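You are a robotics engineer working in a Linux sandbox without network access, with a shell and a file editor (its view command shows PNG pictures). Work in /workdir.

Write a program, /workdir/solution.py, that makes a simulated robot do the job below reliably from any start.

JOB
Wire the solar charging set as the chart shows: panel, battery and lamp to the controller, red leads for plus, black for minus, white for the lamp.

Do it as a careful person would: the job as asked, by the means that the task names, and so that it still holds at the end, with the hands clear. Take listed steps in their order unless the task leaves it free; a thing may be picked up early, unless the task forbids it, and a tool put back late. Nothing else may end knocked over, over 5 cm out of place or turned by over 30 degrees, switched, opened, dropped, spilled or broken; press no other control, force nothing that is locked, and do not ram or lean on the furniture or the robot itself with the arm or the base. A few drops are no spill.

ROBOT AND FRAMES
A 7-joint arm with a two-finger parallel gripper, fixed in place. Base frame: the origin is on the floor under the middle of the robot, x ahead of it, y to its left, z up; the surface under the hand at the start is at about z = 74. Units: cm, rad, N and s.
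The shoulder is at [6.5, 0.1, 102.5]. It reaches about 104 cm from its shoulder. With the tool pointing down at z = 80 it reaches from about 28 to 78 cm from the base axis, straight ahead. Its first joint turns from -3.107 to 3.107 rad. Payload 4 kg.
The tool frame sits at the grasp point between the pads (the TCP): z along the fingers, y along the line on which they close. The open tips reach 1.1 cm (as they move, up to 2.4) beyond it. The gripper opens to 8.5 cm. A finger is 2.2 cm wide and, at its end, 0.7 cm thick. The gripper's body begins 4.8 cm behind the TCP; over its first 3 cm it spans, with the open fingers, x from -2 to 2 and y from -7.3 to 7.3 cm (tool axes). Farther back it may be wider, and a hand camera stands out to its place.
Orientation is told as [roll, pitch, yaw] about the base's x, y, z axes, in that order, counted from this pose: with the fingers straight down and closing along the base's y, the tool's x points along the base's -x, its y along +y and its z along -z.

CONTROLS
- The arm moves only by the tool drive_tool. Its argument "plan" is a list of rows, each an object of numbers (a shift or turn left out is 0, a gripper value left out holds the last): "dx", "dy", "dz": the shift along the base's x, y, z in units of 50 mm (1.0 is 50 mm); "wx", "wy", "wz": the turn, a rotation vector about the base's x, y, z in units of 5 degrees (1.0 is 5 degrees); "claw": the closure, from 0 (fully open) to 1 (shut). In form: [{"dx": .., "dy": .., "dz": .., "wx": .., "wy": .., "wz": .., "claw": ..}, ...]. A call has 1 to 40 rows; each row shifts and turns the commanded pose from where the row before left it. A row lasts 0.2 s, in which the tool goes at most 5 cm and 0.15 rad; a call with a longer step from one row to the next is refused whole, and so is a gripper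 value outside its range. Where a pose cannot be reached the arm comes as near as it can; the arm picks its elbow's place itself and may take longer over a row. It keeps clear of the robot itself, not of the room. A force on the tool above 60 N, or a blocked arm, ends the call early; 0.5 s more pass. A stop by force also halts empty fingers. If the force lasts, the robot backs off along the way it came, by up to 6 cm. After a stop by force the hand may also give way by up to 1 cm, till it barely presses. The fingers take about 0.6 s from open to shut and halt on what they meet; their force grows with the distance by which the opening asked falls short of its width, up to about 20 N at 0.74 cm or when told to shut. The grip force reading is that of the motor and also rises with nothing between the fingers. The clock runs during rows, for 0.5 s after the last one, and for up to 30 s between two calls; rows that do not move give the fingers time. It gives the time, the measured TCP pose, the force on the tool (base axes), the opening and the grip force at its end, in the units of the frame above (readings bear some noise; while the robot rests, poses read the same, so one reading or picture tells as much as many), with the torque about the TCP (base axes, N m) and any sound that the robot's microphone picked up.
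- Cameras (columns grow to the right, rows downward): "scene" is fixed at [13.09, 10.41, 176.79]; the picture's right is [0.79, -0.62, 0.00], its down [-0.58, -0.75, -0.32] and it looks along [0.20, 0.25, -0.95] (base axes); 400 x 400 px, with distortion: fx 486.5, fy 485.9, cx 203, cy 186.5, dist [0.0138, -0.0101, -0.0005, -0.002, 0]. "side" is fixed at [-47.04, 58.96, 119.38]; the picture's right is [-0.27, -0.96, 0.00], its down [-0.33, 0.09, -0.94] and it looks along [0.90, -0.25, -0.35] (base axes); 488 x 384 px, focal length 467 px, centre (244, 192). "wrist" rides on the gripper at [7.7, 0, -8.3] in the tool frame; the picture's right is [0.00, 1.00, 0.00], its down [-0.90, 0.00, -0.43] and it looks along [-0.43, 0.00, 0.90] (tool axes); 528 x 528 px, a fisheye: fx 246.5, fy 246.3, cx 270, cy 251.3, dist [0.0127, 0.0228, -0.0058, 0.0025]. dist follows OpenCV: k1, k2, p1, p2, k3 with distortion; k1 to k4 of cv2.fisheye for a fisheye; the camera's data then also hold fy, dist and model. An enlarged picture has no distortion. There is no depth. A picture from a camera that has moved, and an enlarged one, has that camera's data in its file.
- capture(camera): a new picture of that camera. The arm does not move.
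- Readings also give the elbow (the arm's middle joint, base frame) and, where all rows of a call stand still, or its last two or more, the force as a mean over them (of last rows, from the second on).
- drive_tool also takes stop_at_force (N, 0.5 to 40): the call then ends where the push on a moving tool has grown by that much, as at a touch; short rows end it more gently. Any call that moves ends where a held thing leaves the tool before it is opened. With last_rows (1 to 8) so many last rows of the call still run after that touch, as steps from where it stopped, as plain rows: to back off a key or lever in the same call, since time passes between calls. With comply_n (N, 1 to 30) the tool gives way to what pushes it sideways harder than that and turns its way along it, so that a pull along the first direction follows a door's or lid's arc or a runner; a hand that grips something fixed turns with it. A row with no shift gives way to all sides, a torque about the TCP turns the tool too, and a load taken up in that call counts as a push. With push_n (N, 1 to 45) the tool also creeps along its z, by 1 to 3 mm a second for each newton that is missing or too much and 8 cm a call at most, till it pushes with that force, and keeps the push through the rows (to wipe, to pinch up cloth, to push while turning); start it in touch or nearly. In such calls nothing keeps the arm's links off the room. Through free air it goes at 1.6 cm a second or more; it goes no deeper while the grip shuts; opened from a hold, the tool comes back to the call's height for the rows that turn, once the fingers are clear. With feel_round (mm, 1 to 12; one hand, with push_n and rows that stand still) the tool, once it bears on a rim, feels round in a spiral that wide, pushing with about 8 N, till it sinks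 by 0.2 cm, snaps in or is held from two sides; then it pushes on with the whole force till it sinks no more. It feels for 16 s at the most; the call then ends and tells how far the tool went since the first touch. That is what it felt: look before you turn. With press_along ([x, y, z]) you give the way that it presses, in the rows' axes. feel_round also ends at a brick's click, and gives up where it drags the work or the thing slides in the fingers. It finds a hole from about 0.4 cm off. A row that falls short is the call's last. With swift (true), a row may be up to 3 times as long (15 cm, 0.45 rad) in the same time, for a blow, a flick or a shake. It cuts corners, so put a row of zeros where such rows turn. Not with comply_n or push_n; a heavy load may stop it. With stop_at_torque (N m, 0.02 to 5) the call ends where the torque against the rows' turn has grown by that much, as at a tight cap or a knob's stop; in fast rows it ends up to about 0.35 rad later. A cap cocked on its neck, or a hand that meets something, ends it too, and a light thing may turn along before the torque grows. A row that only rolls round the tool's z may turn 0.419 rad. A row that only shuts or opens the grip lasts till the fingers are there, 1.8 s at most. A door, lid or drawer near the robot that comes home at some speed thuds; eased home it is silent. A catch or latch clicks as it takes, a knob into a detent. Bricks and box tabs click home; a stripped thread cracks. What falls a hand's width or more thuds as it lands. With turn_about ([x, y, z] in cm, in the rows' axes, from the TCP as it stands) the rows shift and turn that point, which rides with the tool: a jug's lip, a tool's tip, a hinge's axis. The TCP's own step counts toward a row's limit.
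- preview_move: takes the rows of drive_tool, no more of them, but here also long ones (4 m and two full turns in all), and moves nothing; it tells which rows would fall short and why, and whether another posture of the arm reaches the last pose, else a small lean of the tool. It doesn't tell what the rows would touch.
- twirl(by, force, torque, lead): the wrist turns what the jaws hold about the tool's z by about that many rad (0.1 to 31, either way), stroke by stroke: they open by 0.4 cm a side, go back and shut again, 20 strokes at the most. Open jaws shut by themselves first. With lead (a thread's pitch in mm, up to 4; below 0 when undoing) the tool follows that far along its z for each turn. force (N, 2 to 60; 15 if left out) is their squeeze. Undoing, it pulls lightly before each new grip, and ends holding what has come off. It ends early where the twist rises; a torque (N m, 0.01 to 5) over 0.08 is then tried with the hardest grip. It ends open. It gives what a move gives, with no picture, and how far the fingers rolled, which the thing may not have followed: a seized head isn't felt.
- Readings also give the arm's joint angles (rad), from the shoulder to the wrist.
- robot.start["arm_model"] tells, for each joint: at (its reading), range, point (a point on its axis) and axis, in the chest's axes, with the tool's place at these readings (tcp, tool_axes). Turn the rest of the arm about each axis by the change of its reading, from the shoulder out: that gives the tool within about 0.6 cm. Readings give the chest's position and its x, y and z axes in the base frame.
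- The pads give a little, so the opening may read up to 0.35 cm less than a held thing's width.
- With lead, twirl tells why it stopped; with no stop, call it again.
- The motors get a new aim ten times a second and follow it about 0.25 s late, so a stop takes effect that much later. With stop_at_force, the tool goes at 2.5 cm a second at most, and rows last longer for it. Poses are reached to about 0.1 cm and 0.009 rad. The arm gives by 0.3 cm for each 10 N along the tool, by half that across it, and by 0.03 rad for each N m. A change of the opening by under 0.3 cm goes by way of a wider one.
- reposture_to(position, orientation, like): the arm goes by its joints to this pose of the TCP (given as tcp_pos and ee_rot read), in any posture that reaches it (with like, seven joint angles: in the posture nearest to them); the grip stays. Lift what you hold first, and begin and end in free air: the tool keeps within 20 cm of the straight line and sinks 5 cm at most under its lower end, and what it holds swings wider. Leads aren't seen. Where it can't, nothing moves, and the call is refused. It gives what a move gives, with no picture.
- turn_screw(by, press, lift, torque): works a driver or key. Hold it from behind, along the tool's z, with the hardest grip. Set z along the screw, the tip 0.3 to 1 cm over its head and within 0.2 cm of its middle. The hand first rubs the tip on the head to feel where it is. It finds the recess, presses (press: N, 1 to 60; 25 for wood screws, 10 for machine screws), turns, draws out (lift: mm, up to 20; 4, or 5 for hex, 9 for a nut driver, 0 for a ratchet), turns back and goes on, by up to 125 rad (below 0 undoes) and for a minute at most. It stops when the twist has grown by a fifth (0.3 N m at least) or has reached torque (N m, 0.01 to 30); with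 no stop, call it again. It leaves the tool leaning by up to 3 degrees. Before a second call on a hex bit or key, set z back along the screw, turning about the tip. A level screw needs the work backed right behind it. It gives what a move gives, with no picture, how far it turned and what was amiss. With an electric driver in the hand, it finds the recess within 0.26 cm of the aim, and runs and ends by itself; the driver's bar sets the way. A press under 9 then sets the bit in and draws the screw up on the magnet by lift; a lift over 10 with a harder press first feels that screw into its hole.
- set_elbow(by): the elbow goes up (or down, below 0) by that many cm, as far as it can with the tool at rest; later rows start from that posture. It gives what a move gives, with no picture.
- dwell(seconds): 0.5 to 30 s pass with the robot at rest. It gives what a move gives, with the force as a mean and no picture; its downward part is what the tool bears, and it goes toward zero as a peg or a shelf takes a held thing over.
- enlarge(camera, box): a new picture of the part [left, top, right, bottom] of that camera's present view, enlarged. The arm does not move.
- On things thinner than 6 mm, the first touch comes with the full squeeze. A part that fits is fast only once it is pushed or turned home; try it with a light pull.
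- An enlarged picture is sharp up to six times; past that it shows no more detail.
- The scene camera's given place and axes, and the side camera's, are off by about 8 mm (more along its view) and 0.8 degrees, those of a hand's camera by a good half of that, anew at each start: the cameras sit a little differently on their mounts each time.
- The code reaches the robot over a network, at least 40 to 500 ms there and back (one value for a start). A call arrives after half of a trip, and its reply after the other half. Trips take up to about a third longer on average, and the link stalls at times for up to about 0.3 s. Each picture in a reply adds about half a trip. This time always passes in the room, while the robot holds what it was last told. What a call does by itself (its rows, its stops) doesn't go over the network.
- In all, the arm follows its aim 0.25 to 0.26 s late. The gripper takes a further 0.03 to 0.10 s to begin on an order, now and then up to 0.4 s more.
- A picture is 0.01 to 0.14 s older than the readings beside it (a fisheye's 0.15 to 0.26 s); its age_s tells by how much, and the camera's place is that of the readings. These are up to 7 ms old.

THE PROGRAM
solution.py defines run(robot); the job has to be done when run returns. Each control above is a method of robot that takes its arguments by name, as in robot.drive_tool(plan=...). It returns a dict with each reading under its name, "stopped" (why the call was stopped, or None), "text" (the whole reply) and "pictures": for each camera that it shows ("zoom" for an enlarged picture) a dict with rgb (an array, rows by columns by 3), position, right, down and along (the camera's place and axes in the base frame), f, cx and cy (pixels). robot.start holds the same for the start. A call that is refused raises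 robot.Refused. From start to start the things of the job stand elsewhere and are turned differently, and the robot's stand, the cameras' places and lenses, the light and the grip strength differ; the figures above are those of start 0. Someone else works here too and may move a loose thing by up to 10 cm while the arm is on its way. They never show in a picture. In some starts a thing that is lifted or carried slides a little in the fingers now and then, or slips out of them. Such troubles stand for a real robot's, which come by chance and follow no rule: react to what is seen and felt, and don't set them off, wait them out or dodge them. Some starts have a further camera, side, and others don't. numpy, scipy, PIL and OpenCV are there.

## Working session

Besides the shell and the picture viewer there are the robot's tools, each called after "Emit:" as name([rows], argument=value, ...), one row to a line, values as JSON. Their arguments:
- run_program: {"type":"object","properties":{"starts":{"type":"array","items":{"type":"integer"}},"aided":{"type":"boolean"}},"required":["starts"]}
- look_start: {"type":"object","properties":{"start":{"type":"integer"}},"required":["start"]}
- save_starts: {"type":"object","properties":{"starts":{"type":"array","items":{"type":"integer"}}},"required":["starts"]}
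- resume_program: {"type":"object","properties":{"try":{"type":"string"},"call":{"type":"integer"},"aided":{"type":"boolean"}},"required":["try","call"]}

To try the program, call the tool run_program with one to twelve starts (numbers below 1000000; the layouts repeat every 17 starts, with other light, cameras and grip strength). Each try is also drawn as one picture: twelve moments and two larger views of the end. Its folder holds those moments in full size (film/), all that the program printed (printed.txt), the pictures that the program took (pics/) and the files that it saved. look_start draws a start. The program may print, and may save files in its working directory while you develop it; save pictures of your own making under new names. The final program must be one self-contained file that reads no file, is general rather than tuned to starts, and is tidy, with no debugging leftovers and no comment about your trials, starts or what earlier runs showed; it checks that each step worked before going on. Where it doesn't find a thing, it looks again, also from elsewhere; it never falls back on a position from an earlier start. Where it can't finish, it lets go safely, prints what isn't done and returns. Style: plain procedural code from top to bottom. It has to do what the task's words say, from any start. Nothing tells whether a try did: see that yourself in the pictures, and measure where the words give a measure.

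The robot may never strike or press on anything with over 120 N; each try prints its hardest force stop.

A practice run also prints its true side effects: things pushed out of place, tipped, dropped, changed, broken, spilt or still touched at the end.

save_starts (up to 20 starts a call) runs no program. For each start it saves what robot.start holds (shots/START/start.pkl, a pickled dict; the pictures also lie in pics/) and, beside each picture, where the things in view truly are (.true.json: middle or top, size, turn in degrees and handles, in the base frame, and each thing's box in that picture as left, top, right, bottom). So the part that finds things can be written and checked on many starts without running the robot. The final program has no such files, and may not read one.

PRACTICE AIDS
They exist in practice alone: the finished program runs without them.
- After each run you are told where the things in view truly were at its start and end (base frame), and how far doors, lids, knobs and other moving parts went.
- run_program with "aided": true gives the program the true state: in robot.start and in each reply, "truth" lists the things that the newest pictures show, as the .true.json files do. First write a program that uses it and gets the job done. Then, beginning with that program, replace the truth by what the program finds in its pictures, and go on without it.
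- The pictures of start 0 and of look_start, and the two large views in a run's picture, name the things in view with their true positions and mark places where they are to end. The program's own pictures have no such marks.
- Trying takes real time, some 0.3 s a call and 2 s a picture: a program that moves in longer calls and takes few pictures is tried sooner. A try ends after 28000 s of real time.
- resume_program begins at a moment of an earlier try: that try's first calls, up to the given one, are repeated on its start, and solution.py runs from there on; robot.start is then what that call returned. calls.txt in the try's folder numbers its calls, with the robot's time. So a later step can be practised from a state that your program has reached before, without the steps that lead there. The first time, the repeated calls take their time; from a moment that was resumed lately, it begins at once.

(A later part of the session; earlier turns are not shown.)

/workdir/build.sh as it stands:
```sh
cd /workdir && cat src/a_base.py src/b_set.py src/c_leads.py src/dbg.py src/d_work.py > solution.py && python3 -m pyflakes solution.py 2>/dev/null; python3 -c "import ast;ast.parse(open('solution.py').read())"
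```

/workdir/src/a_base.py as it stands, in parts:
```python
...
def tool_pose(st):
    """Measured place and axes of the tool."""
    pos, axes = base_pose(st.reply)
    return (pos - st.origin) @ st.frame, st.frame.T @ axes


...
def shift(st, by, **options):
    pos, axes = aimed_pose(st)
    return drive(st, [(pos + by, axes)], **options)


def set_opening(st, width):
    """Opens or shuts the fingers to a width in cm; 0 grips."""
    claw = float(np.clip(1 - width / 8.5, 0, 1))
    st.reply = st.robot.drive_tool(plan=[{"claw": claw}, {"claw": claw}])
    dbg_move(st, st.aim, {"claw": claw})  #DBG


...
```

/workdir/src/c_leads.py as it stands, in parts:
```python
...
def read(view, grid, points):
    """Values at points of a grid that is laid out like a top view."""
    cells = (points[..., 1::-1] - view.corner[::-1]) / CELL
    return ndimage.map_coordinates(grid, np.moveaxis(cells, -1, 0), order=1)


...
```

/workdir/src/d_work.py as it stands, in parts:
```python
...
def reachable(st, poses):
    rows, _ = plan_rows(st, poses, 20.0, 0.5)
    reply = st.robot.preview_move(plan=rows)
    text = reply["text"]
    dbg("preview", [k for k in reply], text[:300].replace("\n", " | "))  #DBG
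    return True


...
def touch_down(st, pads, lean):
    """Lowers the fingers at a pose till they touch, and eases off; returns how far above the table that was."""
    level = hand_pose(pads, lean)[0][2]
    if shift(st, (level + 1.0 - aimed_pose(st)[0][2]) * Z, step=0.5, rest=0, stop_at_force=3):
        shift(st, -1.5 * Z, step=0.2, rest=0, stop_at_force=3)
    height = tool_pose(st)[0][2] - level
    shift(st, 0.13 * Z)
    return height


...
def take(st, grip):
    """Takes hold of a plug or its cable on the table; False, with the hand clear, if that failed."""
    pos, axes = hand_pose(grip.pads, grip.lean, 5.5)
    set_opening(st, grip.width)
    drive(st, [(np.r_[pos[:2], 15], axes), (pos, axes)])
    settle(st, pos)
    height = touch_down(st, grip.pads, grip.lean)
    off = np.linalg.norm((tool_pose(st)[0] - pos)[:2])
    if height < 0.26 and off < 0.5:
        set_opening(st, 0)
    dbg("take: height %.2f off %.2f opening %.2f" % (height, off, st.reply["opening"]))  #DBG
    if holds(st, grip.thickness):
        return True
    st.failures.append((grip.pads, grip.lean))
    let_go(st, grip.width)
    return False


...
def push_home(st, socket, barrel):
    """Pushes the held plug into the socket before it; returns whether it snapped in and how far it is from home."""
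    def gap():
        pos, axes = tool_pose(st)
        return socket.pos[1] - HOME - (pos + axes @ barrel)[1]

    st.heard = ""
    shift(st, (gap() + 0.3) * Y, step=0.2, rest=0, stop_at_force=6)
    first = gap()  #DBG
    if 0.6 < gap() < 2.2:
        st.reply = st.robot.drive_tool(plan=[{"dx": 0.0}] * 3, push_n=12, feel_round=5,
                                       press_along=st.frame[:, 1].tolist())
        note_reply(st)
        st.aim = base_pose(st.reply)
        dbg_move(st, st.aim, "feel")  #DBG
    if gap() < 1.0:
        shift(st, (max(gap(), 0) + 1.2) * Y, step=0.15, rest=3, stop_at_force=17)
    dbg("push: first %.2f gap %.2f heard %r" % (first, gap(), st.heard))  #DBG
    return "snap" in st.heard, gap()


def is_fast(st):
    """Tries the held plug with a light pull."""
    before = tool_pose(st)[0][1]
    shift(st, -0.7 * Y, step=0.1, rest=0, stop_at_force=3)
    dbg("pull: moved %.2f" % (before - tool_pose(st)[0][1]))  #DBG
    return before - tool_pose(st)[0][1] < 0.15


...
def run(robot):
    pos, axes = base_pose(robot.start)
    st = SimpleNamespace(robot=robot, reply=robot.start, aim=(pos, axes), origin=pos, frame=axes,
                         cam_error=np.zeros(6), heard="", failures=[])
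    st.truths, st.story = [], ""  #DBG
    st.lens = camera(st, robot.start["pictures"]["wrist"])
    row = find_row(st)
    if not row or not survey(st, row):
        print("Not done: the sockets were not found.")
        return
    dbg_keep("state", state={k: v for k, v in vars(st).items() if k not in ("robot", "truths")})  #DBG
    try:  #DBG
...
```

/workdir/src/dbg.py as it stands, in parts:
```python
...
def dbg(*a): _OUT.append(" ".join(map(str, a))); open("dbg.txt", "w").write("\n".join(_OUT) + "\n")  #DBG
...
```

View /workdir/runs/011_start2/film.png

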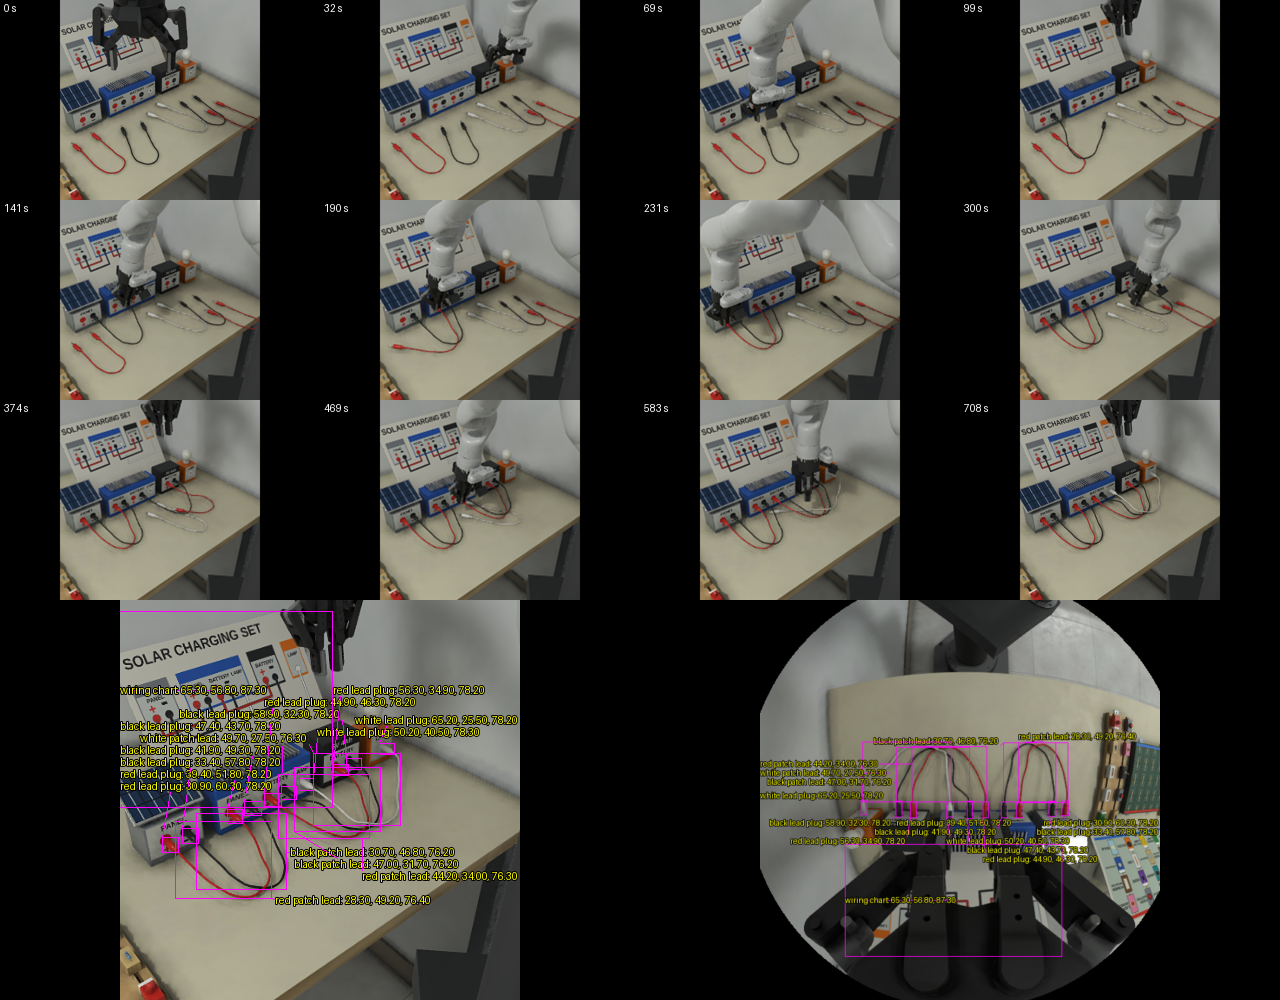

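```bash
cd /workdir; for s in 0 1 2 3; do echo == $s; grep -E "^(take|push|pull)" runs/011_start$s/dbg.txt | sed -e 's/take: height/T/; s/opening/o/; s/push: first/P/; s/pull: moved/U/; s/heard //; s/heard: //' | tr '\n' ';' | cut -c1-1500; echo; done; grep -h preview runs/011_start*/dbg.txt | cut -c1-330 | sort | uniq -c | sort -rn | head -8
```

```text
== 0
T 0.14 off 0.13 o 1.25;P 1.31 gap -0.08 'snap';U 0.02;T 0.12 off 0.07 o 1.16;P 0.47 gap -0.06 'snap';U 0.00;T 0.13 off 0.19 o 1.25;P 0.35 gap -0.14 'snap';U 0.02;T 0.14 off 0.11 o 1.21;P 1.24 gap -0.14 'snap';U 0.01;T 0.12 off 0.14 o 1.22;P 0.49 gap -0.06 'snap';U 0.00;T 0.14 off 0.16 o 1.23;P 1.43 gap -0.01 'snap';U 0.02;T 0.14 off 0.26 o 1.24;P 0.35 gap -0.19 'snap';U 0.01;T 0.13 off 0.15 o 1.24;P 0.38 gap -0.17 'snap';U 0.04;T 0.14 off 0.19 o 1.21;P 0.45 gap -0.17 'snap';U 0.02;T 0.15 off 0.11 o 1.20;P 0.56 gap 0.21 '';P 0.50 gap 0.06 'snap';U 0.01;

== 1
T -0.01 off 0.17 o 1.26;P 0.41 gap -0.08 'snap';U 0.03;T 0.00 off 0.04 o 1.20;P 1.43 gap 0.01 'snap';U 0.02;T 0.00 off 0.05 o 1.22;P 1.57 gap -0.00 'snap';U 0.04;T -0.02 off 0.10 o 1.23;P 1.49 gap 0.03 'snap';U 0.00;T 0.01 off 0.16 o 1.24;P 0.47 gap -0.08 'snap';U 0.04;T -0.02 off 0.14 o 1.21;P 0.44 gap -0.09 'snap';U 0.01;T -0.01 off 0.21 o 1.23;P 0.42 gap -0.10 'snap';U 0.01;T 0.00 off 0.13 o 1.19;P 0.38 gap -0.17 'snap';U 0.01;T -0.01 off 0.08 o 1.22;P 0.55 gap -0.03 'snap';U 0.03;T 0.04 off 0.14 o 0.15;T 0.04 off 0.15 o 0.19;T 0.01 off 0.15 o 1.26;P 0.50 gap 0.01 'snap';U 0.01;

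== 2
T 0.21 off 0.12 o 1.20;P 0.46 gap -0.11 'snap';U 0.00;T 0.20 off 0.05 o 1.18;P 0.52 gap -0.02 'snap';U 0.01;T 0.22 off 0.17 o 1.25;P 0.44 gap -0.10 'snap';U 0.03;T 0.22 off 0.07 o 1.23;P 0.35 gap -0.12 'snap';U 0.01;T 0.21 off 0.10 o 1.23;P 0.47 gap -0.05 'snap';U 0.04;T 0.21 off 0.07 o 1.21;P 1.44 gap 0.06 'snap';U 0.01;T 0.22 off 0.02 o 1.25;P 0.55 gap 0.01 'snap';U 0.02;T 0.21 off 0.09 o 1.18;T 0.21 off 0.11 o 1.23;T 0.21 off 0.09 o 1.25;P 1.37 gap -0.04 'snap';U 0.00;T 0.25 off 0.01 o 0.27;T 0.20 off 0.17 o 1.22;P 0.45 gap -0.11 'snap';U 0.03;T 0.24 off 0.13 o 0.21;T 0.20 off 0.08 o 1.22;T 0.24 off 0.06 o 0.19;T 0.22 off 0.12 o 1.23;P 0.39 gap -0.18 'snap';U 0.00;

== 3
T 0.11 off 0.09 o 1.25;P 0.44 gap -0.07 'snap';U 0.02;T 0.11 off 0.10 o 1.25;P 0.37 gap -0.10 'snap';U 0.00;T 0.12 off 0.12 o 1.18;P 1.39 gap 0.02 'snap';U 0.01;T 0.12 off 0.15 o 1.21;T 0.12 off 0.14 o 1.23;P 0.44 gap -0.06 'snap';U 0.00;T 0.13 off 0.08 o 1.24;P 0.46 gap -0.07 'snap';U 0.04;T 0.09 off 0.06 o 1.20;P 0.46 gap -0.03 'snap';U 0.01;T 0.11 off 0.08 o 1.26;P 0.44 gap -0.10 'snap';U 0.01;T 0.16 off 0.09 o 0.26;T 0.13 off 0.06 o 1.20;P 0.47 gap -0.04 'snap';U 0.02;T 0.15 off 0.10 o 0.28;T 0.10 off 0.17 o 1.22;P 0.42 gap -0.10 'snap';U 0.00;T 0.13 off 0.04 o 0.24;T 0.11 off 0.11 o 1.17;P 0.69 gap -0.04 'snap';U 0.01;

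     52 preview ['stopped', 'text', 'every row is in reach', 'truth', 'pictures'] every row is in reach
```

```bash
cd /workdir && python3 - <<'E'
p='src/d_work.py'; s=open(p).read()
s=s.replace('''    if height < 0.26 and off < 0.5:
        set_opening(st, 0)''','''    if height < st.table + 0.18 and off < 0.5:
        set_opening(st, 0)''')
s=s.replace('''    height = tool_pose(st)[0][2] - level
    shift(st, 0.13 * Z)''','''    height = tool_pose(st)[0][2] - level
    st.table = min(st.table, height)
    shift(st, 0.13 * Z)''')
s=s.replace('heard="", failures=[])','heard="", failures=[], table=0.2)')
s=s.replace('''    text = reply["text"]
    dbg("preview", [k for k in reply], text[:300].replace("\\n", " | "))  #DBG
    return True''','''    if "every row is in reach" not in reply["text"]: dbg("preview", reply["text"][:300].replace("\\n", " | "))  #DBG
    return "every row is in reach" in reply["text"]''')
open(p,'w').write(s)
E
sh build.sh
```

```text
(no output)
```

Emit:
run_program(starts=[4,5,6,7,8,9,10,11,12,13,14,16], aided=true)

```text
start 4: the program ran to its end; ended at 744 s after 293 calls; force stops 0; side effects: none; picture: runs/012_start4/film.png
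truly, at the start (base frame, cm): red patch lead middle [21.9, 57.4, 74.3]; red lead plug middle [27.3, 66.6, 74.6], turned -49.0 degrees; red lead plug middle [31.8, 61.5, 74.6], turned -49.0 degrees; black patch lead middle [26.4, 43.6, 74.3]; black lead plug middle [34.6, 50.5, 74.6], turned -69.0 degrees; black lead plug middle [37.0, 44.2, 74.6], turned -69.0 degrees; white patch lead middle [38.4, 28.9, 74.3]; white lead plug middle [41.2, 40.4, 74.6], turned -31.0 degrees; white lead plug middle [47.1, 36.9, 74.6], turned -31.0 degrees; black patch lead middle [47.5, 20.3, 74.4]; black lead plug middle [51.6, 30.2, 74.6], turned -40.0 degrees; black lead plug middle [56.7, 25.5, 74.6], turned -43.0 degrees; red patch lead middle [51.3, 14.1, 74.4]; red lead plug middle [59.3, 20.8, 74.6], turned -69.0 degrees; red lead plug middle [61.9, 15.6, 74.6], turned -64.0 degrees
truly, at the end (base frame, cm): red patch lead middle [31.9, 52.7, 76.3]; red lead plug middle [34.4, 63.9, 78.2], turned -45.0 degrees; red lead plug middle [42.9, 55.4, 78.2], turned -45.0 degrees; black patch lead middle [34.3, 50.4, 76.2]; black lead plug middle [37.0, 61.3, 78.2], turned -45.0 degrees; black lead plug middle [45.5, 52.8, 78.2], turned -45.0 degrees; white patch lead middle [53.7, 30.5, 76.4]; white lead plug middle [53.7, 44.1, 78.2], turned -45.0 degrees; white lead plug middle [68.8, 29.0, 78.2], turned -45.0 degrees; black patch lead middle [51.2, 35.0, 76.1]; black lead plug middle [51.0, 47.3, 78.2], turned -45.0 degrees; black lead plug middle [62.4, 35.8, 78.2], turned -45.0 degrees; red patch lead middle [50.1, 36.6, 76.6]; red lead plug middle [48.4, 49.8, 78.2], turned -44.0 degrees; red lead plug middle [59.9, 38.4, 78.2], turned -45.0 degrees; wiring chart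 middle [62.3, 67.5, 87.3], turned -45.0 degrees
 b-16 b-4 r-7 r~c r-19 b20 b4 r1 r17 w30 w~c w8 [1, 1, 1, 1, 1, 1, 1, 1, 1, 1]

start 5: the program ran to its end; ended at 586 s after 312 calls; force stops 0; side effects: none; picture: runs/012_start5/film.png
truly, at the start (base frame, cm): red patch lead middle [16.3, 57.0, 74.3]; red lead plug middle [25.3, 62.9, 74.6], turned -76.0 degrees; red lead plug middle [26.9, 56.2, 74.6], turned -76.0 degrees; black patch lead middle [27.3, 48.6, 74.3]; black lead plug middle [34.8, 56.2, 74.6], turned -63.0 degrees; black lead plug middle [37.9, 50.2, 74.6], turned -63.0 degrees; white patch lead middle [36.8, 33.7, 74.3]; white lead plug middle [46.8, 40.0, 74.6], turned -75.0 degrees; white lead plug middle [48.6, 33.4, 74.6], turned -75.0 degrees; black patch lead middle [51.9, 26.5, 74.3]; black lead plug middle [57.5, 35.6, 74.6], turned -50.0 degrees; black lead plug middle [61.9, 30.3, 74.6], turned -50.0 degrees; red patch lead middle [53.8, 13.5, 74.3]; red lead plug middle [59.8, 22.4, 74.6], turned -53.0 degrees; red lead plug middle [64.0, 16.9, 74.6], turned -53.0 degrees
truly, at the end (base frame, cm): red patch lead middle [31.9, 52.7, 76.3]; red lead plug middle [34.4, 63.8, 78.2], turned -45.0 degrees; red lead plug middle [42.9, 55.4, 78.2], turned -45.0 degrees; black patch lead middle [34.3, 50.3, 76.2]; black lead plug middle [37.0, 61.3, 78.2], turned -45.0 degrees; black lead plug middle [45.5, 52.8, 78.2], turned -45.0 degrees; white patch lead middle [41.1, 37.0, 75.4]; white lead plug middle [53.7, 44.1, 78.1], turned -45.0 degrees; white lead plug middle [48.7, 33.3, 74.6], turned -73.0 degrees; black patch lead middle [50.2, 34.9, 76.5]; black lead plug middle [51.0, 47.3, 78.2],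 turned -45.0 degrees; black lead plug middle [62.4, 35.8, 78.2], turned -45.0 degrees; red patch lead middle [47.3, 37.8, 76.6]; red lead plug middle [48.4, 49.8, 78.2], turned -45.0 degrees; red lead plug middle [59.9, 38.4, 78.2], turned -45.0 degrees; wiring chart middle [63.9, 72.0, 87.3], turned -47.0 degrees
 b-16 b-4 r-8 r-20 b20 b4 r0 r16 ? ? - w~c - w8 - ? - ? - ? - ? [1, 1, 1, 1, 1, 1, 1, 1, 1, 0]

start 6: the program ran to its end; ended at 469 s after 323 calls; force stops 0; side effects: none; picture: runs/012_start6/film.png
truly, at the start (base frame, cm): red patch lead middle [35.1, 14.4, 74.3]; red lead plug middle [45.6, 16.5, 74.6], turned -97.0 degrees; red lead plug middle [44.8, 9.7, 74.6], turned -97.0 degrees; black patch lead middle [40.1, 3.7, 74.3]; black lead plug middle [50.3, 0.4, 74.6], turned -127.0 degrees; black lead plug middle [46.2, -5.1, 74.6], turned -127.0 degrees; white patch lead middle [32.7, -19.5, 74.3]; white lead plug middle [39.2, -9.6, 74.6], turned -50.0 degrees; white lead plug middle [43.6, -14.8, 74.6], turned -50.0 degrees; black patch lead middle [39.1, -29.7, 74.3]; black lead plug middle [47.1, -22.5, 74.6], turned -66.0 degrees; black lead plug middle [49.8, -28.8, 74.6], turned -66.0 degrees; red patch lead middle [33.6, -40.4, 74.3]; red lead plug middle [42.6, -34.6, 74.6], turned -75.0 degrees; red lead plug middle [44.3, -41.2, 74.6], turned -75.0 degrees; link block middle [44.5, 25.1, 75.9], turned -90.0 degrees
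truly, at the end (base frame, cm): red patch lead middle [44.8, 4.7, 76.3]; red lead plug middle [54.5, 10.8, 78.2], turned -90.0 degrees; red lead plug middle [54.5, -1.2, 78.2], turned -90.0 degrees; black patch lead middle [44.8, 1.3, 76.2]; black lead plug middle [54.5, 7.2, 78.2], turned -90.0 degrees; black lead plug middle [54.5, -4.8, 78.2], turned -90.0 degrees; white patch lead middle [32.7, -19.5, 74.3]; white lead plug middle [39.2, -9.6, 74.6], turned -50.0 degrees; white lead plug middle [43.6, -14.8, 74.6], turned -50.0 degrees; black patch lead middle [39.1, -29.7, 74.3]; black lead plug middle [47.1, -22.5, 74.6], turned -66.0 degrees; black lead plug middle [49.8, -28.8, 74.6], turned -66.0 degrees; red patch lead middle [33.6, -40.4, 74.3]; red lead plug middle [42.6, -34.6, 74.6], turned -75.0 degrees; red lead plug middle [44.3, -41.2, 74.6], turned -75.0 degrees; wiring chart middle [77.4, -18.0, 87.3], turned -94.0 degrees
 b-16 b-4 r-8 r-20 ? ? ? ? ? ? ? ? ? ? ? ? ? b~x [1, 1, 1, 1, 0, 0, 0, 0, 0, 0]

start 7: the program ran to its end; ended at 628 s after 315 calls; force stops 0; side effects: none; picture: runs/012_start7/film.png
truly, at the start (base frame, cm): red patch lead middle [30.5, 39.5, 74.3]; red lead plug middle [31.3, 50.5, 74.6], turned -16.0 degrees; red lead plug middle [36.6, 47.5, 74.6], turned -20.0 degrees; black patch lead middle [39.2, 34.3, 74.3]; black lead plug middle [44.7, 43.7, 74.6], turned -45.0 degrees; black lead plug middle [48.9, 38.4, 74.6], turned -47.0 degrees; white patch lead middle [39.4, 27.7, 74.3]; white lead plug middle [43.9, 38.5, 74.6], turned -43.0 degrees; white lead plug middle [49.3, 34.3, 74.6], turned -39.0 degrees; black patch lead middle [52.8, 17.1, 74.4]; black lead plug middle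 [57.2, 26.9, 74.6], turned -43.0 degrees; black lead plug middle [62.1, 22.3, 74.6], turned -44.0 degrees; red patch lead middle [54.9, 10.4, 74.4]; red lead plug middle [64.4, 15.4, 74.6], turned -81.0 degrees; red lead plug middle [65.4, 8.6, 74.6], turned -81.0 degrees; red lamp block middle [15.1, 50.6, 76.3], turned -45.0 degrees
truly, at the end (base frame, cm): red patch lead middle [39.0, 45.9, 76.1]; red lead plug middle [41.5, 56.8, 78.2], turned -45.0 degrees; red lead plug middle [50.0, 48.3, 78.2], turned -45.0 degrees; black patch lead middle [41.6, 43.0, 76.2]; black lead plug middle [44.1, 54.2, 78.2], turned -45.0 degrees; black lead plug middle [52.5, 45.7, 78.2], turned -45.0 degrees; white patch lead middle [61.5, 22.3, 76.0]; white lead plug middle [60.8, 37.0, 78.1], turned -45.0 degrees; white lead plug middle [75.9, 21.9, 78.1], turned -45.0 degrees; black patch lead middle [57.4, 27.9, 76.2]; black lead plug middle [58.1, 40.2, 78.2], turned -45.0 degrees; black lead plug middle [69.5, 28.8, 78.2], turned -45.0 degrees; red patch lead middle [54.4, 30.9, 76.3]; red lead plug middle [55.5, 42.8, 78.2], turned -45.0 degrees; red lead plug middle [67.0, 31.3, 78.2], turned -45.0 degrees; wiring chart middle [79.0, 52.7, 87.3], turned -44.0 degrees
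 r-21 r-9 b-5 b-17 b19 b3 r~c r-1 r15 w~c w28 w~c w7 [1, 1, 1, 1, 1, 1, 1, 1, 1, 1]

start 8: the program ran to its end; ended at 1055 s after 541 calls; force stops 1, the hardest at 142 N; side effects: none; picture: runs/012_start8/film.png
truly, at the start (base frame, cm): red patch lead middle [36.4, 19.7, 74.3]; red lead plug middle [46.5, 23.2, 74.6], turned -89.0 degrees; red lead plug middle [46.6, 16.4, 74.6], turned -89.0 degrees; black patch lead middle [41.3, 4.1, 74.3]; black lead plug middle [49.4, 11.1, 74.6], turned -68.0 degrees; black lead plug middle [52.0, 4.8, 74.6], turned -68.0 degrees; white patch lead middle [33.5, -10.4, 74.2]; white lead plug middle [43.1, -3.8, 74.6], turned -70.0 degrees; white lead plug middle [45.5, -10.2, 74.6], turned -70.0 degrees; black patch lead middle [31.3, -21.4, 74.3]; black lead plug middle [38.3, -13.3, 74.6], turned -60.0 degrees; black lead plug middle [41.8, -19.1, 74.6], turned -59.0 degrees; red patch lead middle [41.0, -21.9, 74.3]; red lead plug middle [50.1, -15.4, 74.6], turned -99.0 degrees; red lead plug middle [49.1, -22.1, 74.6], turned -99.0 degrees
truly, at the end (base frame, cm): red patch lead middle [44.8, 14.9, 76.3]; red lead plug middle [54.5, 20.8, 78.2], turned -90.0 degrees; red lead plug middle [54.5, 8.8, 78.2], turned -90.0 degrees; black patch lead middle [44.8, 11.0, 76.2]; black lead plug middle [54.5, 17.2, 78.2], turned -90.0 degrees; black lead plug middle [54.5, 5.2, 78.2], turned -90.0 degrees; white patch lead middle [33.9, -6.2, 74.2]; white lead plug middle [44.5, 0.2, 74.6], turned -82.0 degrees; white lead plug middle [45.5, -9.9, 74.6], turned -74.0 degrees; black patch lead middle [47.1, -9.5, 77.7]; black lead plug middle [54.1, -2.6, 78.2], turned -89.0 degrees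; black lead plug middle [54.5, -18.8, 78.2], turned -90.0 degrees; red patch lead middle [47.1, -8.1, 77.8]; red lead plug middle [54.5, -15.2, 78.2], turned -90.0 degrees; red lead plug middle [54.5, 1.0, 78.2], turned -90.0 degrees; wiring chart middle [76.4, -10.2, 87.3], turned -91.0 degrees
 b-4 r-20 r-8 b-16 b~ ? b~ b4 b~c b20 r~c r16 r0 w~ w8x w~x w~x w~x w~x w~x w8x w~x w~cx w~cx w~cx w~cx w~x [1, 1, 1, 1, 1, 1, 0, 1, 1, 0]

start 9: the program ran to its end; ended at 788 s after 398 calls; force stops 0; side effects: none; picture: runs/012_start9/film.png
truly, at the start (base frame, cm): red patch lead middle [14.6, 45.7, 74.3]; red lead plug middle [19.1, 55.5, 74.6], turned -43.0 degrees; red lead plug middle [24.0, 50.8, 74.6], turned -43.0 degrees; black patch lead middle [23.8, 37.8, 74.3]; black lead plug middle [27.6, 47.8, 74.6], turned -39.0 degrees; black lead plug middle [32.8, 43.5, 74.6], turned -39.0 degrees; white patch lead middle [36.7, 31.2, 74.5]; white lead plug middle [41.1, 42.0, 74.6], turned -40.0 degrees; white lead plug middle [46.3, 37.6, 74.6], turned -40.0 degrees; black patch lead middle [29.7, 26.5, 74.3]; black lead plug middle [36.0, 35.1, 74.6], turned -55.0 degrees; black lead plug middle [39.9, 29.6, 74.6], turned -55.0 degrees; red patch lead middle [42.4, 21.6, 74.3]; red lead plug middle [48.2, 30.6, 74.6], turned -51.0 degrees; red lead plug middle [52.4, 25.3, 74.6], turned -51.0 degrees; red lamp block middle [1.0, 57.7, 76.3], turned -45.0 degrees
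truly, at the end (base frame, cm): red patch lead middle [24.6, 52.9, 76.4]; red lead plug middle [27.4, 63.8, 78.2], turned -45.0 degrees; red lead plug middle [35.8, 55.4, 78.2], turned -45.0 degrees; black patch lead middle [27.4, 50.2, 76.2]; black lead plug middle [29.9, 61.3, 78.2], turned -45.0 degrees; black lead plug middle [38.4, 52.8, 78.2], turned -45.0 degrees; white patch lead middle [46.8, 30.0, 75.9]; white lead plug middle [46.6, 44.1, 78.2], turned -45.0 degrees; white lead plug middle [61.8, 29.0, 78.1], turned -45.0 degrees; black patch lead middle [42.9, 35.4, 76.8]; black lead plug middle [43.8, 47.2, 78.2], turned -45.0 degrees; black lead plug middle [55.3, 35.7, 78.2], turned -45.0 degrees; red patch lead middle [40.8, 37.3, 76.5]; red lead plug middle [41.4, 49.8, 78.2], turned -45.0 degrees; red lead plug middle [52.8, 38.4, 78.2], turned -45.0 degrees; wiring chart middle [54.1, 71.6, 87.3], turned -44.0 degrees
 b-4 r-20 r-8 b~ b-16 r0 r16 b~c b20 b~ b~ b~ b4 w~c w~c w8 w29 [1, 1, 1, 1, 1, 1, 1, 1, 1, 1]

start 10: the program ran to its end; ended at 694 s after 360 calls; force stops 0; side effects: none; picture: runs/012_start10/film.png
truly, at the start (base frame, cm): red patch lead middle [16.1, 43.1, 74.3]; red lead plug middle [21.3, 52.4, 74.6], turned -48.0 degrees; red lead plug middle [25.9, 47.4, 74.6], turned -48.0 degrees; black patch lead middle [31.1, 38.4, 74.3]; black lead plug middle [35.2, 48.3, 74.6], turned -41.0 degrees; black lead plug middle [40.3, 43.8, 74.6], turned -41.0 degrees; white patch lead middle [34.8, 23.9, 74.3]; white lead plug middle [35.1, 35.7, 74.6], turned -18.0 degrees; white lead plug middle [41.6, 33.6, 74.6], turned -18.0 degrees; black patch lead middle [51.0, 20.0, 74.3]; black lead plug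 middle [52.1, 30.7, 74.6], turned -24.0 degrees; black lead plug middle [58.4, 27.8, 74.6], turned -25.0 degrees; red patch lead middle [52.0, 11.8, 74.4]; red lead plug middle [57.7, 20.6, 74.6], turned -51.0 degrees; red lead plug middle [62.2, 15.5, 74.6], turned -53.0 degrees
truly, at the end (base frame, cm): red patch lead middle [28.2, 49.4, 76.2]; red lead plug middle [30.9, 60.3, 78.2], turned -45.0 degrees; red lead plug middle [39.4, 51.8, 78.2], turned -45.0 degrees; black patch lead middle [30.9, 46.6, 76.3]; black lead plug middle [33.4, 57.8, 78.2], turned -45.0 degrees; black lead plug middle [41.9, 49.3, 78.2], turned -45.0 degrees; white patch lead middle [49.6, 28.7, 76.4]; white lead plug middle [50.1, 40.5, 78.1], turned -45.0 degrees; white lead plug middle [65.3, 25.4, 78.2], turned -45.0 degrees; black patch lead middle [48.2, 31.2, 76.3]; black lead plug middle [47.4, 43.7, 78.2], turned -45.0 degrees; black lead plug middle [58.9, 32.3, 78.2], turned -45.0 degrees; red patch lead middle [45.7, 33.1, 76.4]; red lead plug middle [44.9, 46.3, 78.2], turned -45.0 degrees; red lead plug middle [56.4, 34.9, 78.2], turned -45.0 degrees; wiring chart middle [65.4, 57.8, 87.3], turned -37.0 degrees
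 b-5! b-5 r-20 b-17 r~ r-8 b19 b3 r-1 r16 w~ w~ w7 w~c w29 [1, 1, 1, 1, 1, 1, 1, 1, 1, 1]

start 11: the program ran to its end; ended at 599 s after 310 calls; force stops 0; side effects: none; picture: runs/012_start11/film.png
truly, at the start (base frame, cm): red patch lead middle [4.9, 51.5, 74.3]; red lead plug middle [12.1, 59.3, 74.6], turned -61.0 degrees; red lead plug middle [15.4, 53.3, 74.6], turned -61.0 degrees; black patch lead middle [15.6, 46.9, 74.3]; black lead plug middle [23.8, 53.8, 74.6], turned -68.0 degrees; black lead plug middle [26.3, 47.5, 74.6], turned -68.0 degrees; white patch lead middle [27.0, 30.1, 74.3]; white lead plug middle [29.7, 41.6, 74.6], turned -30.0 degrees; white lead plug middle [35.6, 38.2, 74.6], turned -30.0 degrees; black patch lead middle [35.4, 26.9, 74.3]; black lead plug middle [40.8, 36.2, 74.6], turned -49.0 degrees; black lead plug middle [45.2, 31.0, 74.6], turned -49.0 degrees; red patch lead middle [40.9, 11.6, 74.3]; red lead plug middle [41.4, 22.3, 74.6], turned -21.0 degrees; red lead plug middle [47.8, 19.9, 74.6], turned -21.0 degrees
truly, at the end (base frame, cm): red patch lead middle [17.6, 52.9, 76.2]; red lead plug middle [20.3, 63.9, 78.2], turned -45.0 degrees; red lead plug middle [28.8, 55.4, 78.2], turned -45.0 degrees; black patch lead middle [20.3, 50.2, 76.3]; black lead plug middle [22.8, 61.3, 78.2], turned -45.0 degrees; black lead plug middle [31.3, 52.8, 78.2], turned -45.0 degrees; white patch lead middle [39.1, 31.1, 76.2]; white lead plug middle [39.5, 44.0, 78.3], turned -43.0 degrees; white lead plug middle [54.6, 29.0, 78.2], turned -48.0 degrees; black patch lead middle [36.5, 35.1, 76.2]; black lead plug middle [36.8, 47.3, 78.2], turned -45.0 degrees; black lead plug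 middle [48.3, 35.8, 78.2], turned -45.0 degrees; red patch lead middle [33.4, 37.7, 76.3]; red lead plug middle [34.3, 49.8, 78.2], turned -45.0 degrees; red lead plug middle [45.7, 38.4, 78.2], turned -45.0 degrees; wiring chart middle [48.7, 69.4, 87.3], turned -53.0 degrees
 b-4 r-19 b-16 r-8 b20 b4 r0 r16 w29 w~c w~ w~ w8 [1, 1, 1, 1, 1, 1, 1, 1, 1, 1]

start 12: the program ran to its end; ended at 707 s after 332 calls; force stops 0; side effects: none; picture: runs/012_start12/film.png
truly, at the start (base frame, cm): red patch lead middle [20.9, 42.7, 74.4]; red lead plug middle [24.1, 52.8, 74.6], turned -38.0 degrees; red lead plug middle [29.7, 48.8, 74.6], turned -38.0 degrees; black patch lead middle [24.3, 43.8, 74.3]; black lead plug middle [29.4, 53.2, 74.6], turned -46.0 degrees; black lead plug middle [34.0, 48.2, 74.6], turned -46.0 degrees; white patch lead middle [39.0, 24.8, 74.3]; white lead plug middle [39.6, 36.6, 74.6], turned -19.0 degrees; white lead plug middle [46.0, 34.3, 74.6], turned -18.0 degrees; black patch lead middle [43.5, 14.3, 74.3]; black lead plug middle [41.7, 25.6, 74.6], turned -1.0 degrees; black lead plug middle [48.3, 22.9, 74.6], turned -8.0 degrees; red patch lead middle [46.3, 18.7, 74.7]; red lead plug middle [53.6, 22.5, 74.7], turned 135.0 degrees; red lead plug middle [57.2, 19.0, 74.6], turned 84.0 degrees
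truly, at the end (base frame, cm): red patch lead middle [28.4, 49.2, 76.4]; red lead plug middle [30.9, 60.3, 78.2], turned -45.0 degrees; red lead plug middle [39.4, 51.8, 78.2], turned -45.0 degrees; black patch lead middle [30.8, 46.8, 76.2]; black lead plug middle [33.4, 57.8, 78.2], turned -45.0 degrees; black lead plug middle [41.9, 49.3, 78.2], turned -45.0 degrees; white patch lead middle [51.1, 28.6, 77.3]; white lead plug middle [50.2, 40.5, 78.3], turned -44.0 degrees; white lead plug middle [65.3, 25.4, 78.2], turned -42.0 degrees; black patch lead middle [48.1, 32.8, 76.6]; black lead plug middle [47.4, 43.8, 78.2], turned -45.0 degrees; black lead plug middle [58.9, 32.3, 78.2], turned -45.0 degrees; red patch lead middle [48.2, 33.7, 77.6]; red lead plug middle [44.9, 46.3, 78.2], turned 136.0 degrees; red lead plug middle [56.4, 34.8, 78.2], turned -44.0 degrees; wiring chart middle [70.7, 52.4, 87.3], turned -43.0 degrees
 b-17 b-5 r-8 r-20 b19 b3 r~ r-1 r16 w~ w29! w29 w7 [1, 1, 1, 1, 1, 1, 1, 1, 1, 1]

start 13: the program ran to its end; ended at 787 s after 424 calls; force stops 0; side effects: none; picture: runs/012_start13/film.png
truly, at the start (base frame, cm): red patch lead middle [19.8, 53.0, 74.4]; red lead plug middle [23.9, 63.5, 74.6], turned -39.0 degrees; red lead plug middle [28.0, 58.6, 74.6], turned -33.0 degrees; black patch lead middle [25.9, 48.4, 74.4]; black lead plug middle [33.1, 55.7, 74.6], turned -63.0 degrees; black lead plug middle [36.4, 50.8, 74.6], turned -60.0 degrees; white patch lead middle [36.9, 30.5, 74.3]; white lead plug middle [42.4, 41.0, 74.6], turned -44.0 degrees; white lead plug middle [47.3, 36.2, 74.6], turned -44.0 degrees; black patch lead middle [46.1, 27.4, 74.3]; black lead plug middle [53.5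, 35.1, 74.6], turned -63.0 degrees; black lead plug middle [56.7, 29.0, 74.6], turned -63.0 degrees; red patch lead middle [64.5, 14.0, 74.3]; red lead plug middle [66.6, 24.3, 74.6], turned -27.0 degrees; red lead plug middle [72.6, 21.2, 74.6], turned -27.0 degrees; red lamp block middle [8.1, 57.7, 76.3], turned -45.0 degrees
truly, at the end (base frame, cm): red patch lead middle [32.2, 52.6, 76.3]; red lead plug middle [34.4, 63.9, 78.2], turned -45.0 degrees; red lead plug middle [42.9, 55.4, 78.2], turned -45.0 degrees; black patch lead middle [36.4, 49.8, 76.3]; black lead plug middle [37.0, 61.3, 78.2], turned -45.0 degrees; black lead plug middle [45.5, 52.8, 78.2], turned -45.0 degrees; white patch lead middle [54.3, 30.3, 76.5]; white lead plug middle [53.7, 44.1, 78.2], turned -45.0 degrees; white lead plug middle [68.8, 29.0, 78.2], turned -46.0 degrees; black patch lead middle [50.1, 35.4, 75.8]; black lead plug middle [51.0, 47.3, 78.2], turned -45.0 degrees; black lead plug middle [62.4, 35.8, 78.2], turned -45.0 degrees; red patch lead middle [45.5, 31.5, 75.8]; red lead plug middle [33.4, 37.7, 74.6], turned 39.0 degrees; red lead plug middle [59.8, 38.3, 78.2], turned -46.0 degrees; wiring chart middle [72.9, 59.0, 87.3], turned -35.0 degrees
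 b-4 b-16 r-8 r-20 b20 b4 r0 r16 w~ w29 w~cx w~cx w~c w~c w~cx w~cx w~cx w~c w8 [1, 1, 1, 1, 1, 1, 1, 1, 1, 1]

start 14: the program ran to its end; ended at 702 s after 371 calls; force stops 0; side effects: none; picture: runs/012_start14/film.png
truly, at the start (base frame, cm): red patch lead middle [21.5, 50.5, 74.3]; red lead plug middle [28.1, 59.0, 74.6], turned -56.0 degrees; red lead plug middle [31.8, 53.3, 74.6], turned -56.0 degrees; black patch lead middle [40.6, 37.5, 74.3]; black lead plug middle [40.0, 48.2, 74.6], turned -15.0 degrees; black lead plug middle [46.6, 46.4, 74.6], turned -15.0 degrees; white patch lead middle [45.2, 26.3, 74.3]; white lead plug middle [46.1, 37.9, 74.6], turned -17.0 degrees; white lead plug middle [52.5, 35.9, 74.6], turned -17.0 degrees; black patch lead middle [47.3, 15.8, 74.3]; black lead plug middle [50.6, 25.9, 74.6], turned -37.0 degrees; black lead plug middle [56.1, 21.9, 74.6], turned -37.0 degrees; red patch lead middle [61.7, 9.4, 74.3]; red lead plug middle [62.5, 20.0, 74.6], turned -23.0 degrees; red lead plug middle [68.8, 17.4, 74.6], turned -23.0 degrees
truly, at the end (base frame, cm): red patch lead middle [35.5, 49.2, 76.3]; red lead plug middle [38.0, 60.3, 78.2], turned -45.0 degrees; red lead plug middle [46.5, 51.8, 78.2], turned -45.0 degrees; black patch lead middle [38.0, 46.7, 76.2]; black lead plug middle [40.5, 57.8, 78.2], turned -45.0 degrees; black lead plug middle [49.0, 49.3, 78.2], turned -45.0 degrees; white patch lead middle [56.7, 27.9, 76.0]; white lead plug middle [57.2, 40.6, 78.2], turned -45.0 degrees; white lead plug middle [72.3, 25.5, 78.2], turned -48.0 degrees; black patch lead middle [53.3, 32.0, 76.1]; black lead plug middle [54.5, 43.8, 78.2], turned -45.0 degrees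; black lead plug middle [66.0, 32.3, 78.2], turned -46.0 degrees; red patch lead middle [51.1, 34.2, 76.3]; red lead plug middle [52.0, 46.3, 78.2], turned -45.0 degrees; red lead plug middle [63.4, 34.9, 78.2], turned -45.0 degrees; wiring chart middle [73.0, 61.8, 87.3], turned -39.0 degrees
 b-6! b-6 b-18 r-10 r-22 b18 b~x b~c b2 r-2 r14 w27 w~c w~c w~c w6 [1, 1, 1, 1, 1, 1, 1, 1, 1, 1]

start 16: the program ran to its end; ended at 583 s after 281 calls; force stops 0; side effects: none; picture: runs/012_start16/film.png
truly, at the start (base frame, cm): red patch lead middle [23.1, 46.5, 74.3]; red lead plug middle [26.9, 56.5, 74.6], turned -39.0 degrees; red lead plug middle [32.2, 52.2, 74.6], turned -39.0 degrees; black patch lead middle [31.7, 38.9, 74.3]; black lead plug middle [36.4, 48.5, 74.6], turned -45.0 degrees; black lead plug middle [41.2, 43.7, 74.6], turned -45.0 degrees; white patch lead middle [34.9, 36.5, 74.3]; white lead plug middle [39.9, 47.2, 74.6], turned -42.0 degrees; white lead plug middle [45.0, 42.7, 74.6], turned -42.0 degrees; black patch lead middle [48.6, 18.7, 74.3]; black lead plug middle [50.4, 29.2, 74.6], turned -29.0 degrees; black lead plug middle [56.4, 26.0, 74.6], turned -29.0 degrees; red patch lead middle [60.6, 11.0, 74.3]; red lead plug middle [63.3, 21.3, 74.6], turned -33.0 degrees; red lead plug middle [69.0, 17.6, 74.6], turned -33.0 degrees; red lamp block middle [8.1, 57.7, 76.3], turned -45.0 degrees
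truly, at the end (base frame, cm): red patch lead middle [31.7, 52.9, 76.2]; red lead plug middle [34.4, 63.8, 78.2], turned -45.0 degrees; red lead plug middle [42.9, 55.4, 78.2], turned -45.0 degrees; black patch lead middle [34.3, 50.3, 76.2]; black lead plug middle [37.0, 61.3, 78.2], turned -45.0 degrees; black lead plug middle [45.5, 52.8, 78.2], turned -45.0 degrees; white patch lead middle [54.4, 29.4, 76.1]; white lead plug middle [53.7, 44.1, 78.2], turned -45.0 degrees; white lead plug middle [68.8, 29.0, 78.2], turned -48.0 degrees; black patch lead middle [50.2, 35.0, 76.2]; black lead plug middle [51.0, 47.3, 78.2], turned -45.0 degrees; black lead plug middle [62.4, 35.8, 78.2], turned -45.0 degrees; red patch lead middle [47.4, 37.8, 76.3]; red lead plug middle [48.4, 49.8, 78.2], turned -45.0 degrees; red lead plug middle [59.9, 38.4, 78.2], turned -45.0 degrees; wiring chart middle [69.4, 61.6, 87.3], turned -44.0 degrees
 r-19 b-16 r-7 b-4 b20 b4 r1 r17 w~c w30 w8 [1, 1, 1, 1, 1, 1, 1, 1, 1, 1]
```

```bash
cd /workdir; grep -n -v -E "^  t=" runs/012_start8/dbg.txt | cut -c1-260 | sed -n '22,75p'; grep -n -i -E "above 60|blocked|force on the tool (ex|rose|is)" runs/012_start8/dbg.txt | cut -c1-260 | head; grep -n -i "142" runs/012_start8/calls.txt runs/012_start8/printed.txt | head -5 | cut -c1-200
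```

```text
83:moves [(np.float64(16.7), 'black', [-10.3, -6.1, 0.2], np.float32(1.11), -16)]
85:grip [-10.16  -6.28   0.19] 1.19 namespace(pads=array([-10.11004409,  -6.52571383,   0.18543951]), lean=0.26, thickness=1.2, width=1.9, cost=np.float32(0.40179402)) [[-10.1  -6.5   0.2]]
93:take: height 0.18 off 0.06 opening 1.19
97:push: first 0.45 gap -0.12 heard 'heard: snap'
99:pull: moved 0.01
104:moves [(np.float64(8.7), 'red', [16.5, -5.5, -0.1], np.float32(1.4), 0), (np.float64(27.8), 'red', [23.3, -6.6, -0.1], np.float32(1.44), 16), (np.float64(25.1), 'black', [14.6, -17.4, 0.6], np.float32(1.25), 4), (np.float64(7.1), 'black', [20.4, -14.0, 0.5
106:grip [ 20.42 -14.12   0.54] 1.29 namespace(pads=array([ 19.64710844, -12.83677943,   0.54431853]), lean=0.0, thickness=1.2, width=2.4, cost=np.float32(2.4848387)) [[27.6 -7.8  0. ]]
113:take: height 0.16 off 0.06 opening 1.26
122:moves [(np.float64(32.1), 'red', [23.5, -6.2, -2.8], np.float32(0.98), 0), (np.float64(32.1), 'red', [21.5, -2.3, 0.6], np.float32(1.42), 16), (np.float64(25.0), 'black', [14.6, -17.4, 0.5], np.float32(1.26), 4), (np.float64(24.6), 'black', [27.3, -9.2, 0.
124:grip [27.14 -9.34  0.1 ] 1.08 namespace(pads=array([ 28.018181  , -17.48562223,   0.276     ]), lean=0.0, thickness=0.4, width=1.6, cost=np.float32(3.8897238)) [[ 22.  -23.5  -0.2]]
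125:preview would fall short: row 2 (row 2: joint 1 at its end (1 is at the shoulder); short by 4.9 cm and 0.07 rad; another posture of the arm reaches the last pose)
126:grip [27.14 -9.34  0.1 ] 1.08 namespace(pads=array([ 28.15443562, -17.96669881,   0.276     ]), lean=0.0, thickness=0.4, width=1.6, cost=np.float32(4.0)) [[ 23.2 -25.   -0.1]]
127:preview would fall short: row 2, 3 (row 2: joint 1 at its end (1 is at the shoulder); short by 6.0 cm and 0.07 rad; another posture of the arm reaches the last pose)
128:grip [27.14 -9.34  0.1 ] 1.08 namespace(pads=array([ 28.29069023, -18.4477754 ,   0.276     ]), lean=0.0, thickness=0.4, width=1.6, cost=np.float32(4.15)) [[ 21.3 -24.4  -0.2]]
129:preview would fall short: row 2, 3 (row 2: joint 1 at its end (1 is at the shoulder); short by 6.7 cm and 0.07 rad; another posture of the arm reaches the last pose)
130:grip [27.14 -9.34  0.1 ] 1.08 namespace(pads=array([ 28.018181  , -17.48562223,   0.276     ]), lean=0.0, thickness=0.4, width=1.1, cost=np.float32(4.25)) [[ 22.  -23.5  -0.2]]
131:preview would fall short: row 2 (row 2: joint 1 at its end (1 is at the shoulder); short by 4.9 cm and 0.07 rad; another posture of the arm reaches the last pose)
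132:grip [27.14 -9.34  0.1 ] 1.08 namespace(pads=array([ 27.88192639, -17.00454564,   0.096     ]), lean=0.0, thickness=0.4, width=1.1, cost=np.float32(4.281139)) [[ 21.9 -23.   -0.4]]
133:preview would fall short: row 2 (row 2: joint 1 at its end (1 is at the shoulder); short by 4.6 cm and 0.017 rad; another posture of the arm reaches the last pose)
134:grip [27.14 -9.34  0.1 ] 1.08 namespace(pads=array([ 28.42694484, -18.92885198,   0.276     ]), lean=0.0, thickness=0.4, width=1.6, cost=np.float32(4.3)) [[ 21.4 -24.9  -0.2]]
135:preview would fall short: row 2, 3 (row 2: joint 1 at its end (1 is at the shoulder); short by 7.2 cm and 0.087 rad; another posture of the arm reaches the last pose)
136:grip [27.14 -9.34  0.1 ] 1.08 namespace(pads=array([ 28.15443562, -17.96669881,   0.276     ]), lean=0.0, thickness=0.4, width=1.1, cost=np.float32(4.4)) [[ 23.2 -25.   -0.1]]
137:preview would fall short: row 2, 3 (row 2: joint 1 at its end (1 is at the shoulder); short by 6.0 cm and 0.07 rad; another posture of the arm reaches the last pose)
138:grip [27.14 -9.34  0.1 ] 1.08 namespace(pads=array([ 28.56319946, -19.40992857,   0.276     ]), lean=0.0, thickness=0.4, width=1.6, cost=np.float32(4.45)) [[ 22.6 -26.4  -0.1]]
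139:preview would fall short: row 2, 3 (row 2: joint 1 at its end (1 is at the shoulder); short by 7.9 cm and 0.087 rad; another posture of the arm reaches the last pose)
141:moves [(np.float64(32.1), 'red', [23.5, -6.2, -2.8], np.float32(0.97), 0), (np.float64(33.4), 'red', [21.5, -2.4, 0.6], np.float32(1.42), 16), (np.float64(24.8), 'black', [14.5, -17.5, 0.6], np.float32(1.28), 4), (np.float64(25.2), 'black', [27.3, -9.2, 0.
143:grip [ 14.4  -17.42   0.57] 1.24 namespace(pads=array([ 13.97328875, -16.74575427,   0.56831853]), lean=0.0, thickness=1.2, width=2.4, cost=np.float32(1.3821568)) [[ 17.  -14.7   0. ]]
151:take: height 0.15 off 0.15 opening 1.22
160:moves [(np.float64(32.2), 'red', [23.6, -6.2, -2.8], np.float32(0.98), 0), (np.float64(32.9), 'red', [21.5, -2.3, 0.6], np.float32(1.41), 16), (np.float64(18.2), 'black', [16.9, -15.4, 0.4], np.float32(1.26), 4), (np.float64(27.4), 'black', [27.3, -9.2, 0.
162:grip [ 16.78 -15.44   0.36] 1.23 namespace(pads=array([ 16.8716675 , -15.67407278,   0.35887902]), lean=0.26, thickness=1.2, width=2.4, cost=np.float32(0.0)) [[ 16.9 -15.7   0.4]]
171:take: height 0.16 off 0.02 opening 1.23
177:push: first 1.42 gap -0.05 heard 'heard: snap'
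179:pull: moved 0.03
184:moves [(np.float64(32.1), 'red', [23.4, -6.2, -2.8], np.float32(0.98), 0), (np.float64(37.9), 'red', [21.5, -2.3, 0.6], np.float32(1.42), 16), (np.float64(18.0), 'black', [26.6, -8.7, -0.9], np.float32(1.34), 20)]
186:grip [26.16 -8.92 -0.87] 1.35 namespace(pads=array([ 23.29960091, -11.25945748,  -0.96375804]), lean=0.0, thickness=0.4, width=1.6, cost=np.float32(2.5)) [[ 21.3 -16.3  -0.7]]
194:take: height 0.17 off 0.03 opening 0.23
203:moves [(np.float64(26.5), 'red', [20.9, -2.7, 0.3], np.float32(1.39), 0), (np.float64(39.9), 'red', [23.4, -6.6, -2.4], np.float32(0.98), 16), (np.float64(8.0), 'black', [24.1, -13.7, -1.1], np.float32(1.31), 20)]
205:grip [ 23.92 -13.8   -1.07] 1.39 namespace(pads=array([ 23.70441757, -13.91976835,  -1.07119755]), lean=0.26, thickness=1.2, width=2.4, cost=np.float32(0.0)) [[ 23.7 -13.9  -1.1]]
213:take: height 0.12 off 0.05 opening 1.21
218:push: first 0.49 gap -0.15 heard 'heard: snap'
220:pull: moved 0.03
225:moves [(np.float64(25.3), 'red', [20.9, -2.8, 0.4], np.float32(1.0), 0), (np.float64(29.6), 'red', [23.2, -6.0, 0.4], np.float32(1.1), 16)]
227:grip [20.78 -2.8   0.23] 1.25 namespace(pads=array([ 25.01273563, -10.06615988,   0.68343951]), lean=0.0, thickness=0.4, width=1.6, cost=np.float32(4.1593904)) [[ 22.  -18.1   0.5]]
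234:take: height 0.18 off 0.11 opening 0.29
243:moves [(np.float64(22.4), 'red', [20.4, -14.2, 0.3], np.float32(1.32), 0), (np.float64(20.7), 'red', [22.9, -9.2, -0.4], np.float32(1.41), 16)]
245:grip [22.8  -9.34 -0.39] 1.39 namespace(pads=array([22.70768715, -9.57076078, -0.39487902]), lean=0.26, thickness=1.2, width=2.4, cost=np.float32(0.0)) [[22.7 -9.6 -0.4]]
253:take: height 0.14 off 0.09 opening 1.22
257:push: first 0.46 gap -0.05 heard 'heard: snap'
259:pull: moved 0.02
264:moves [(np.float64(0.0), 'red', [15.7, -7.2, 0.8], np.float32(1.32), 0)]
266:grip [15.58 -7.22  0.75] 1.35 namespace(pads=array([15.75495719, -7.40228052,  0.75375804]), lean=0.26, thickness=1.2, width=2.4, cost=np.float32(0.0)) [[15.8 -7.4  0.8]]
274:take: height 0.14 off 0.08 opening 1.21
281:push: first 1.67 gap 0.31 heard 'heard: snap'
283:pull: moved 0.01
runs/012_start8/calls.txt:142:142 291.7 s preview_move
```

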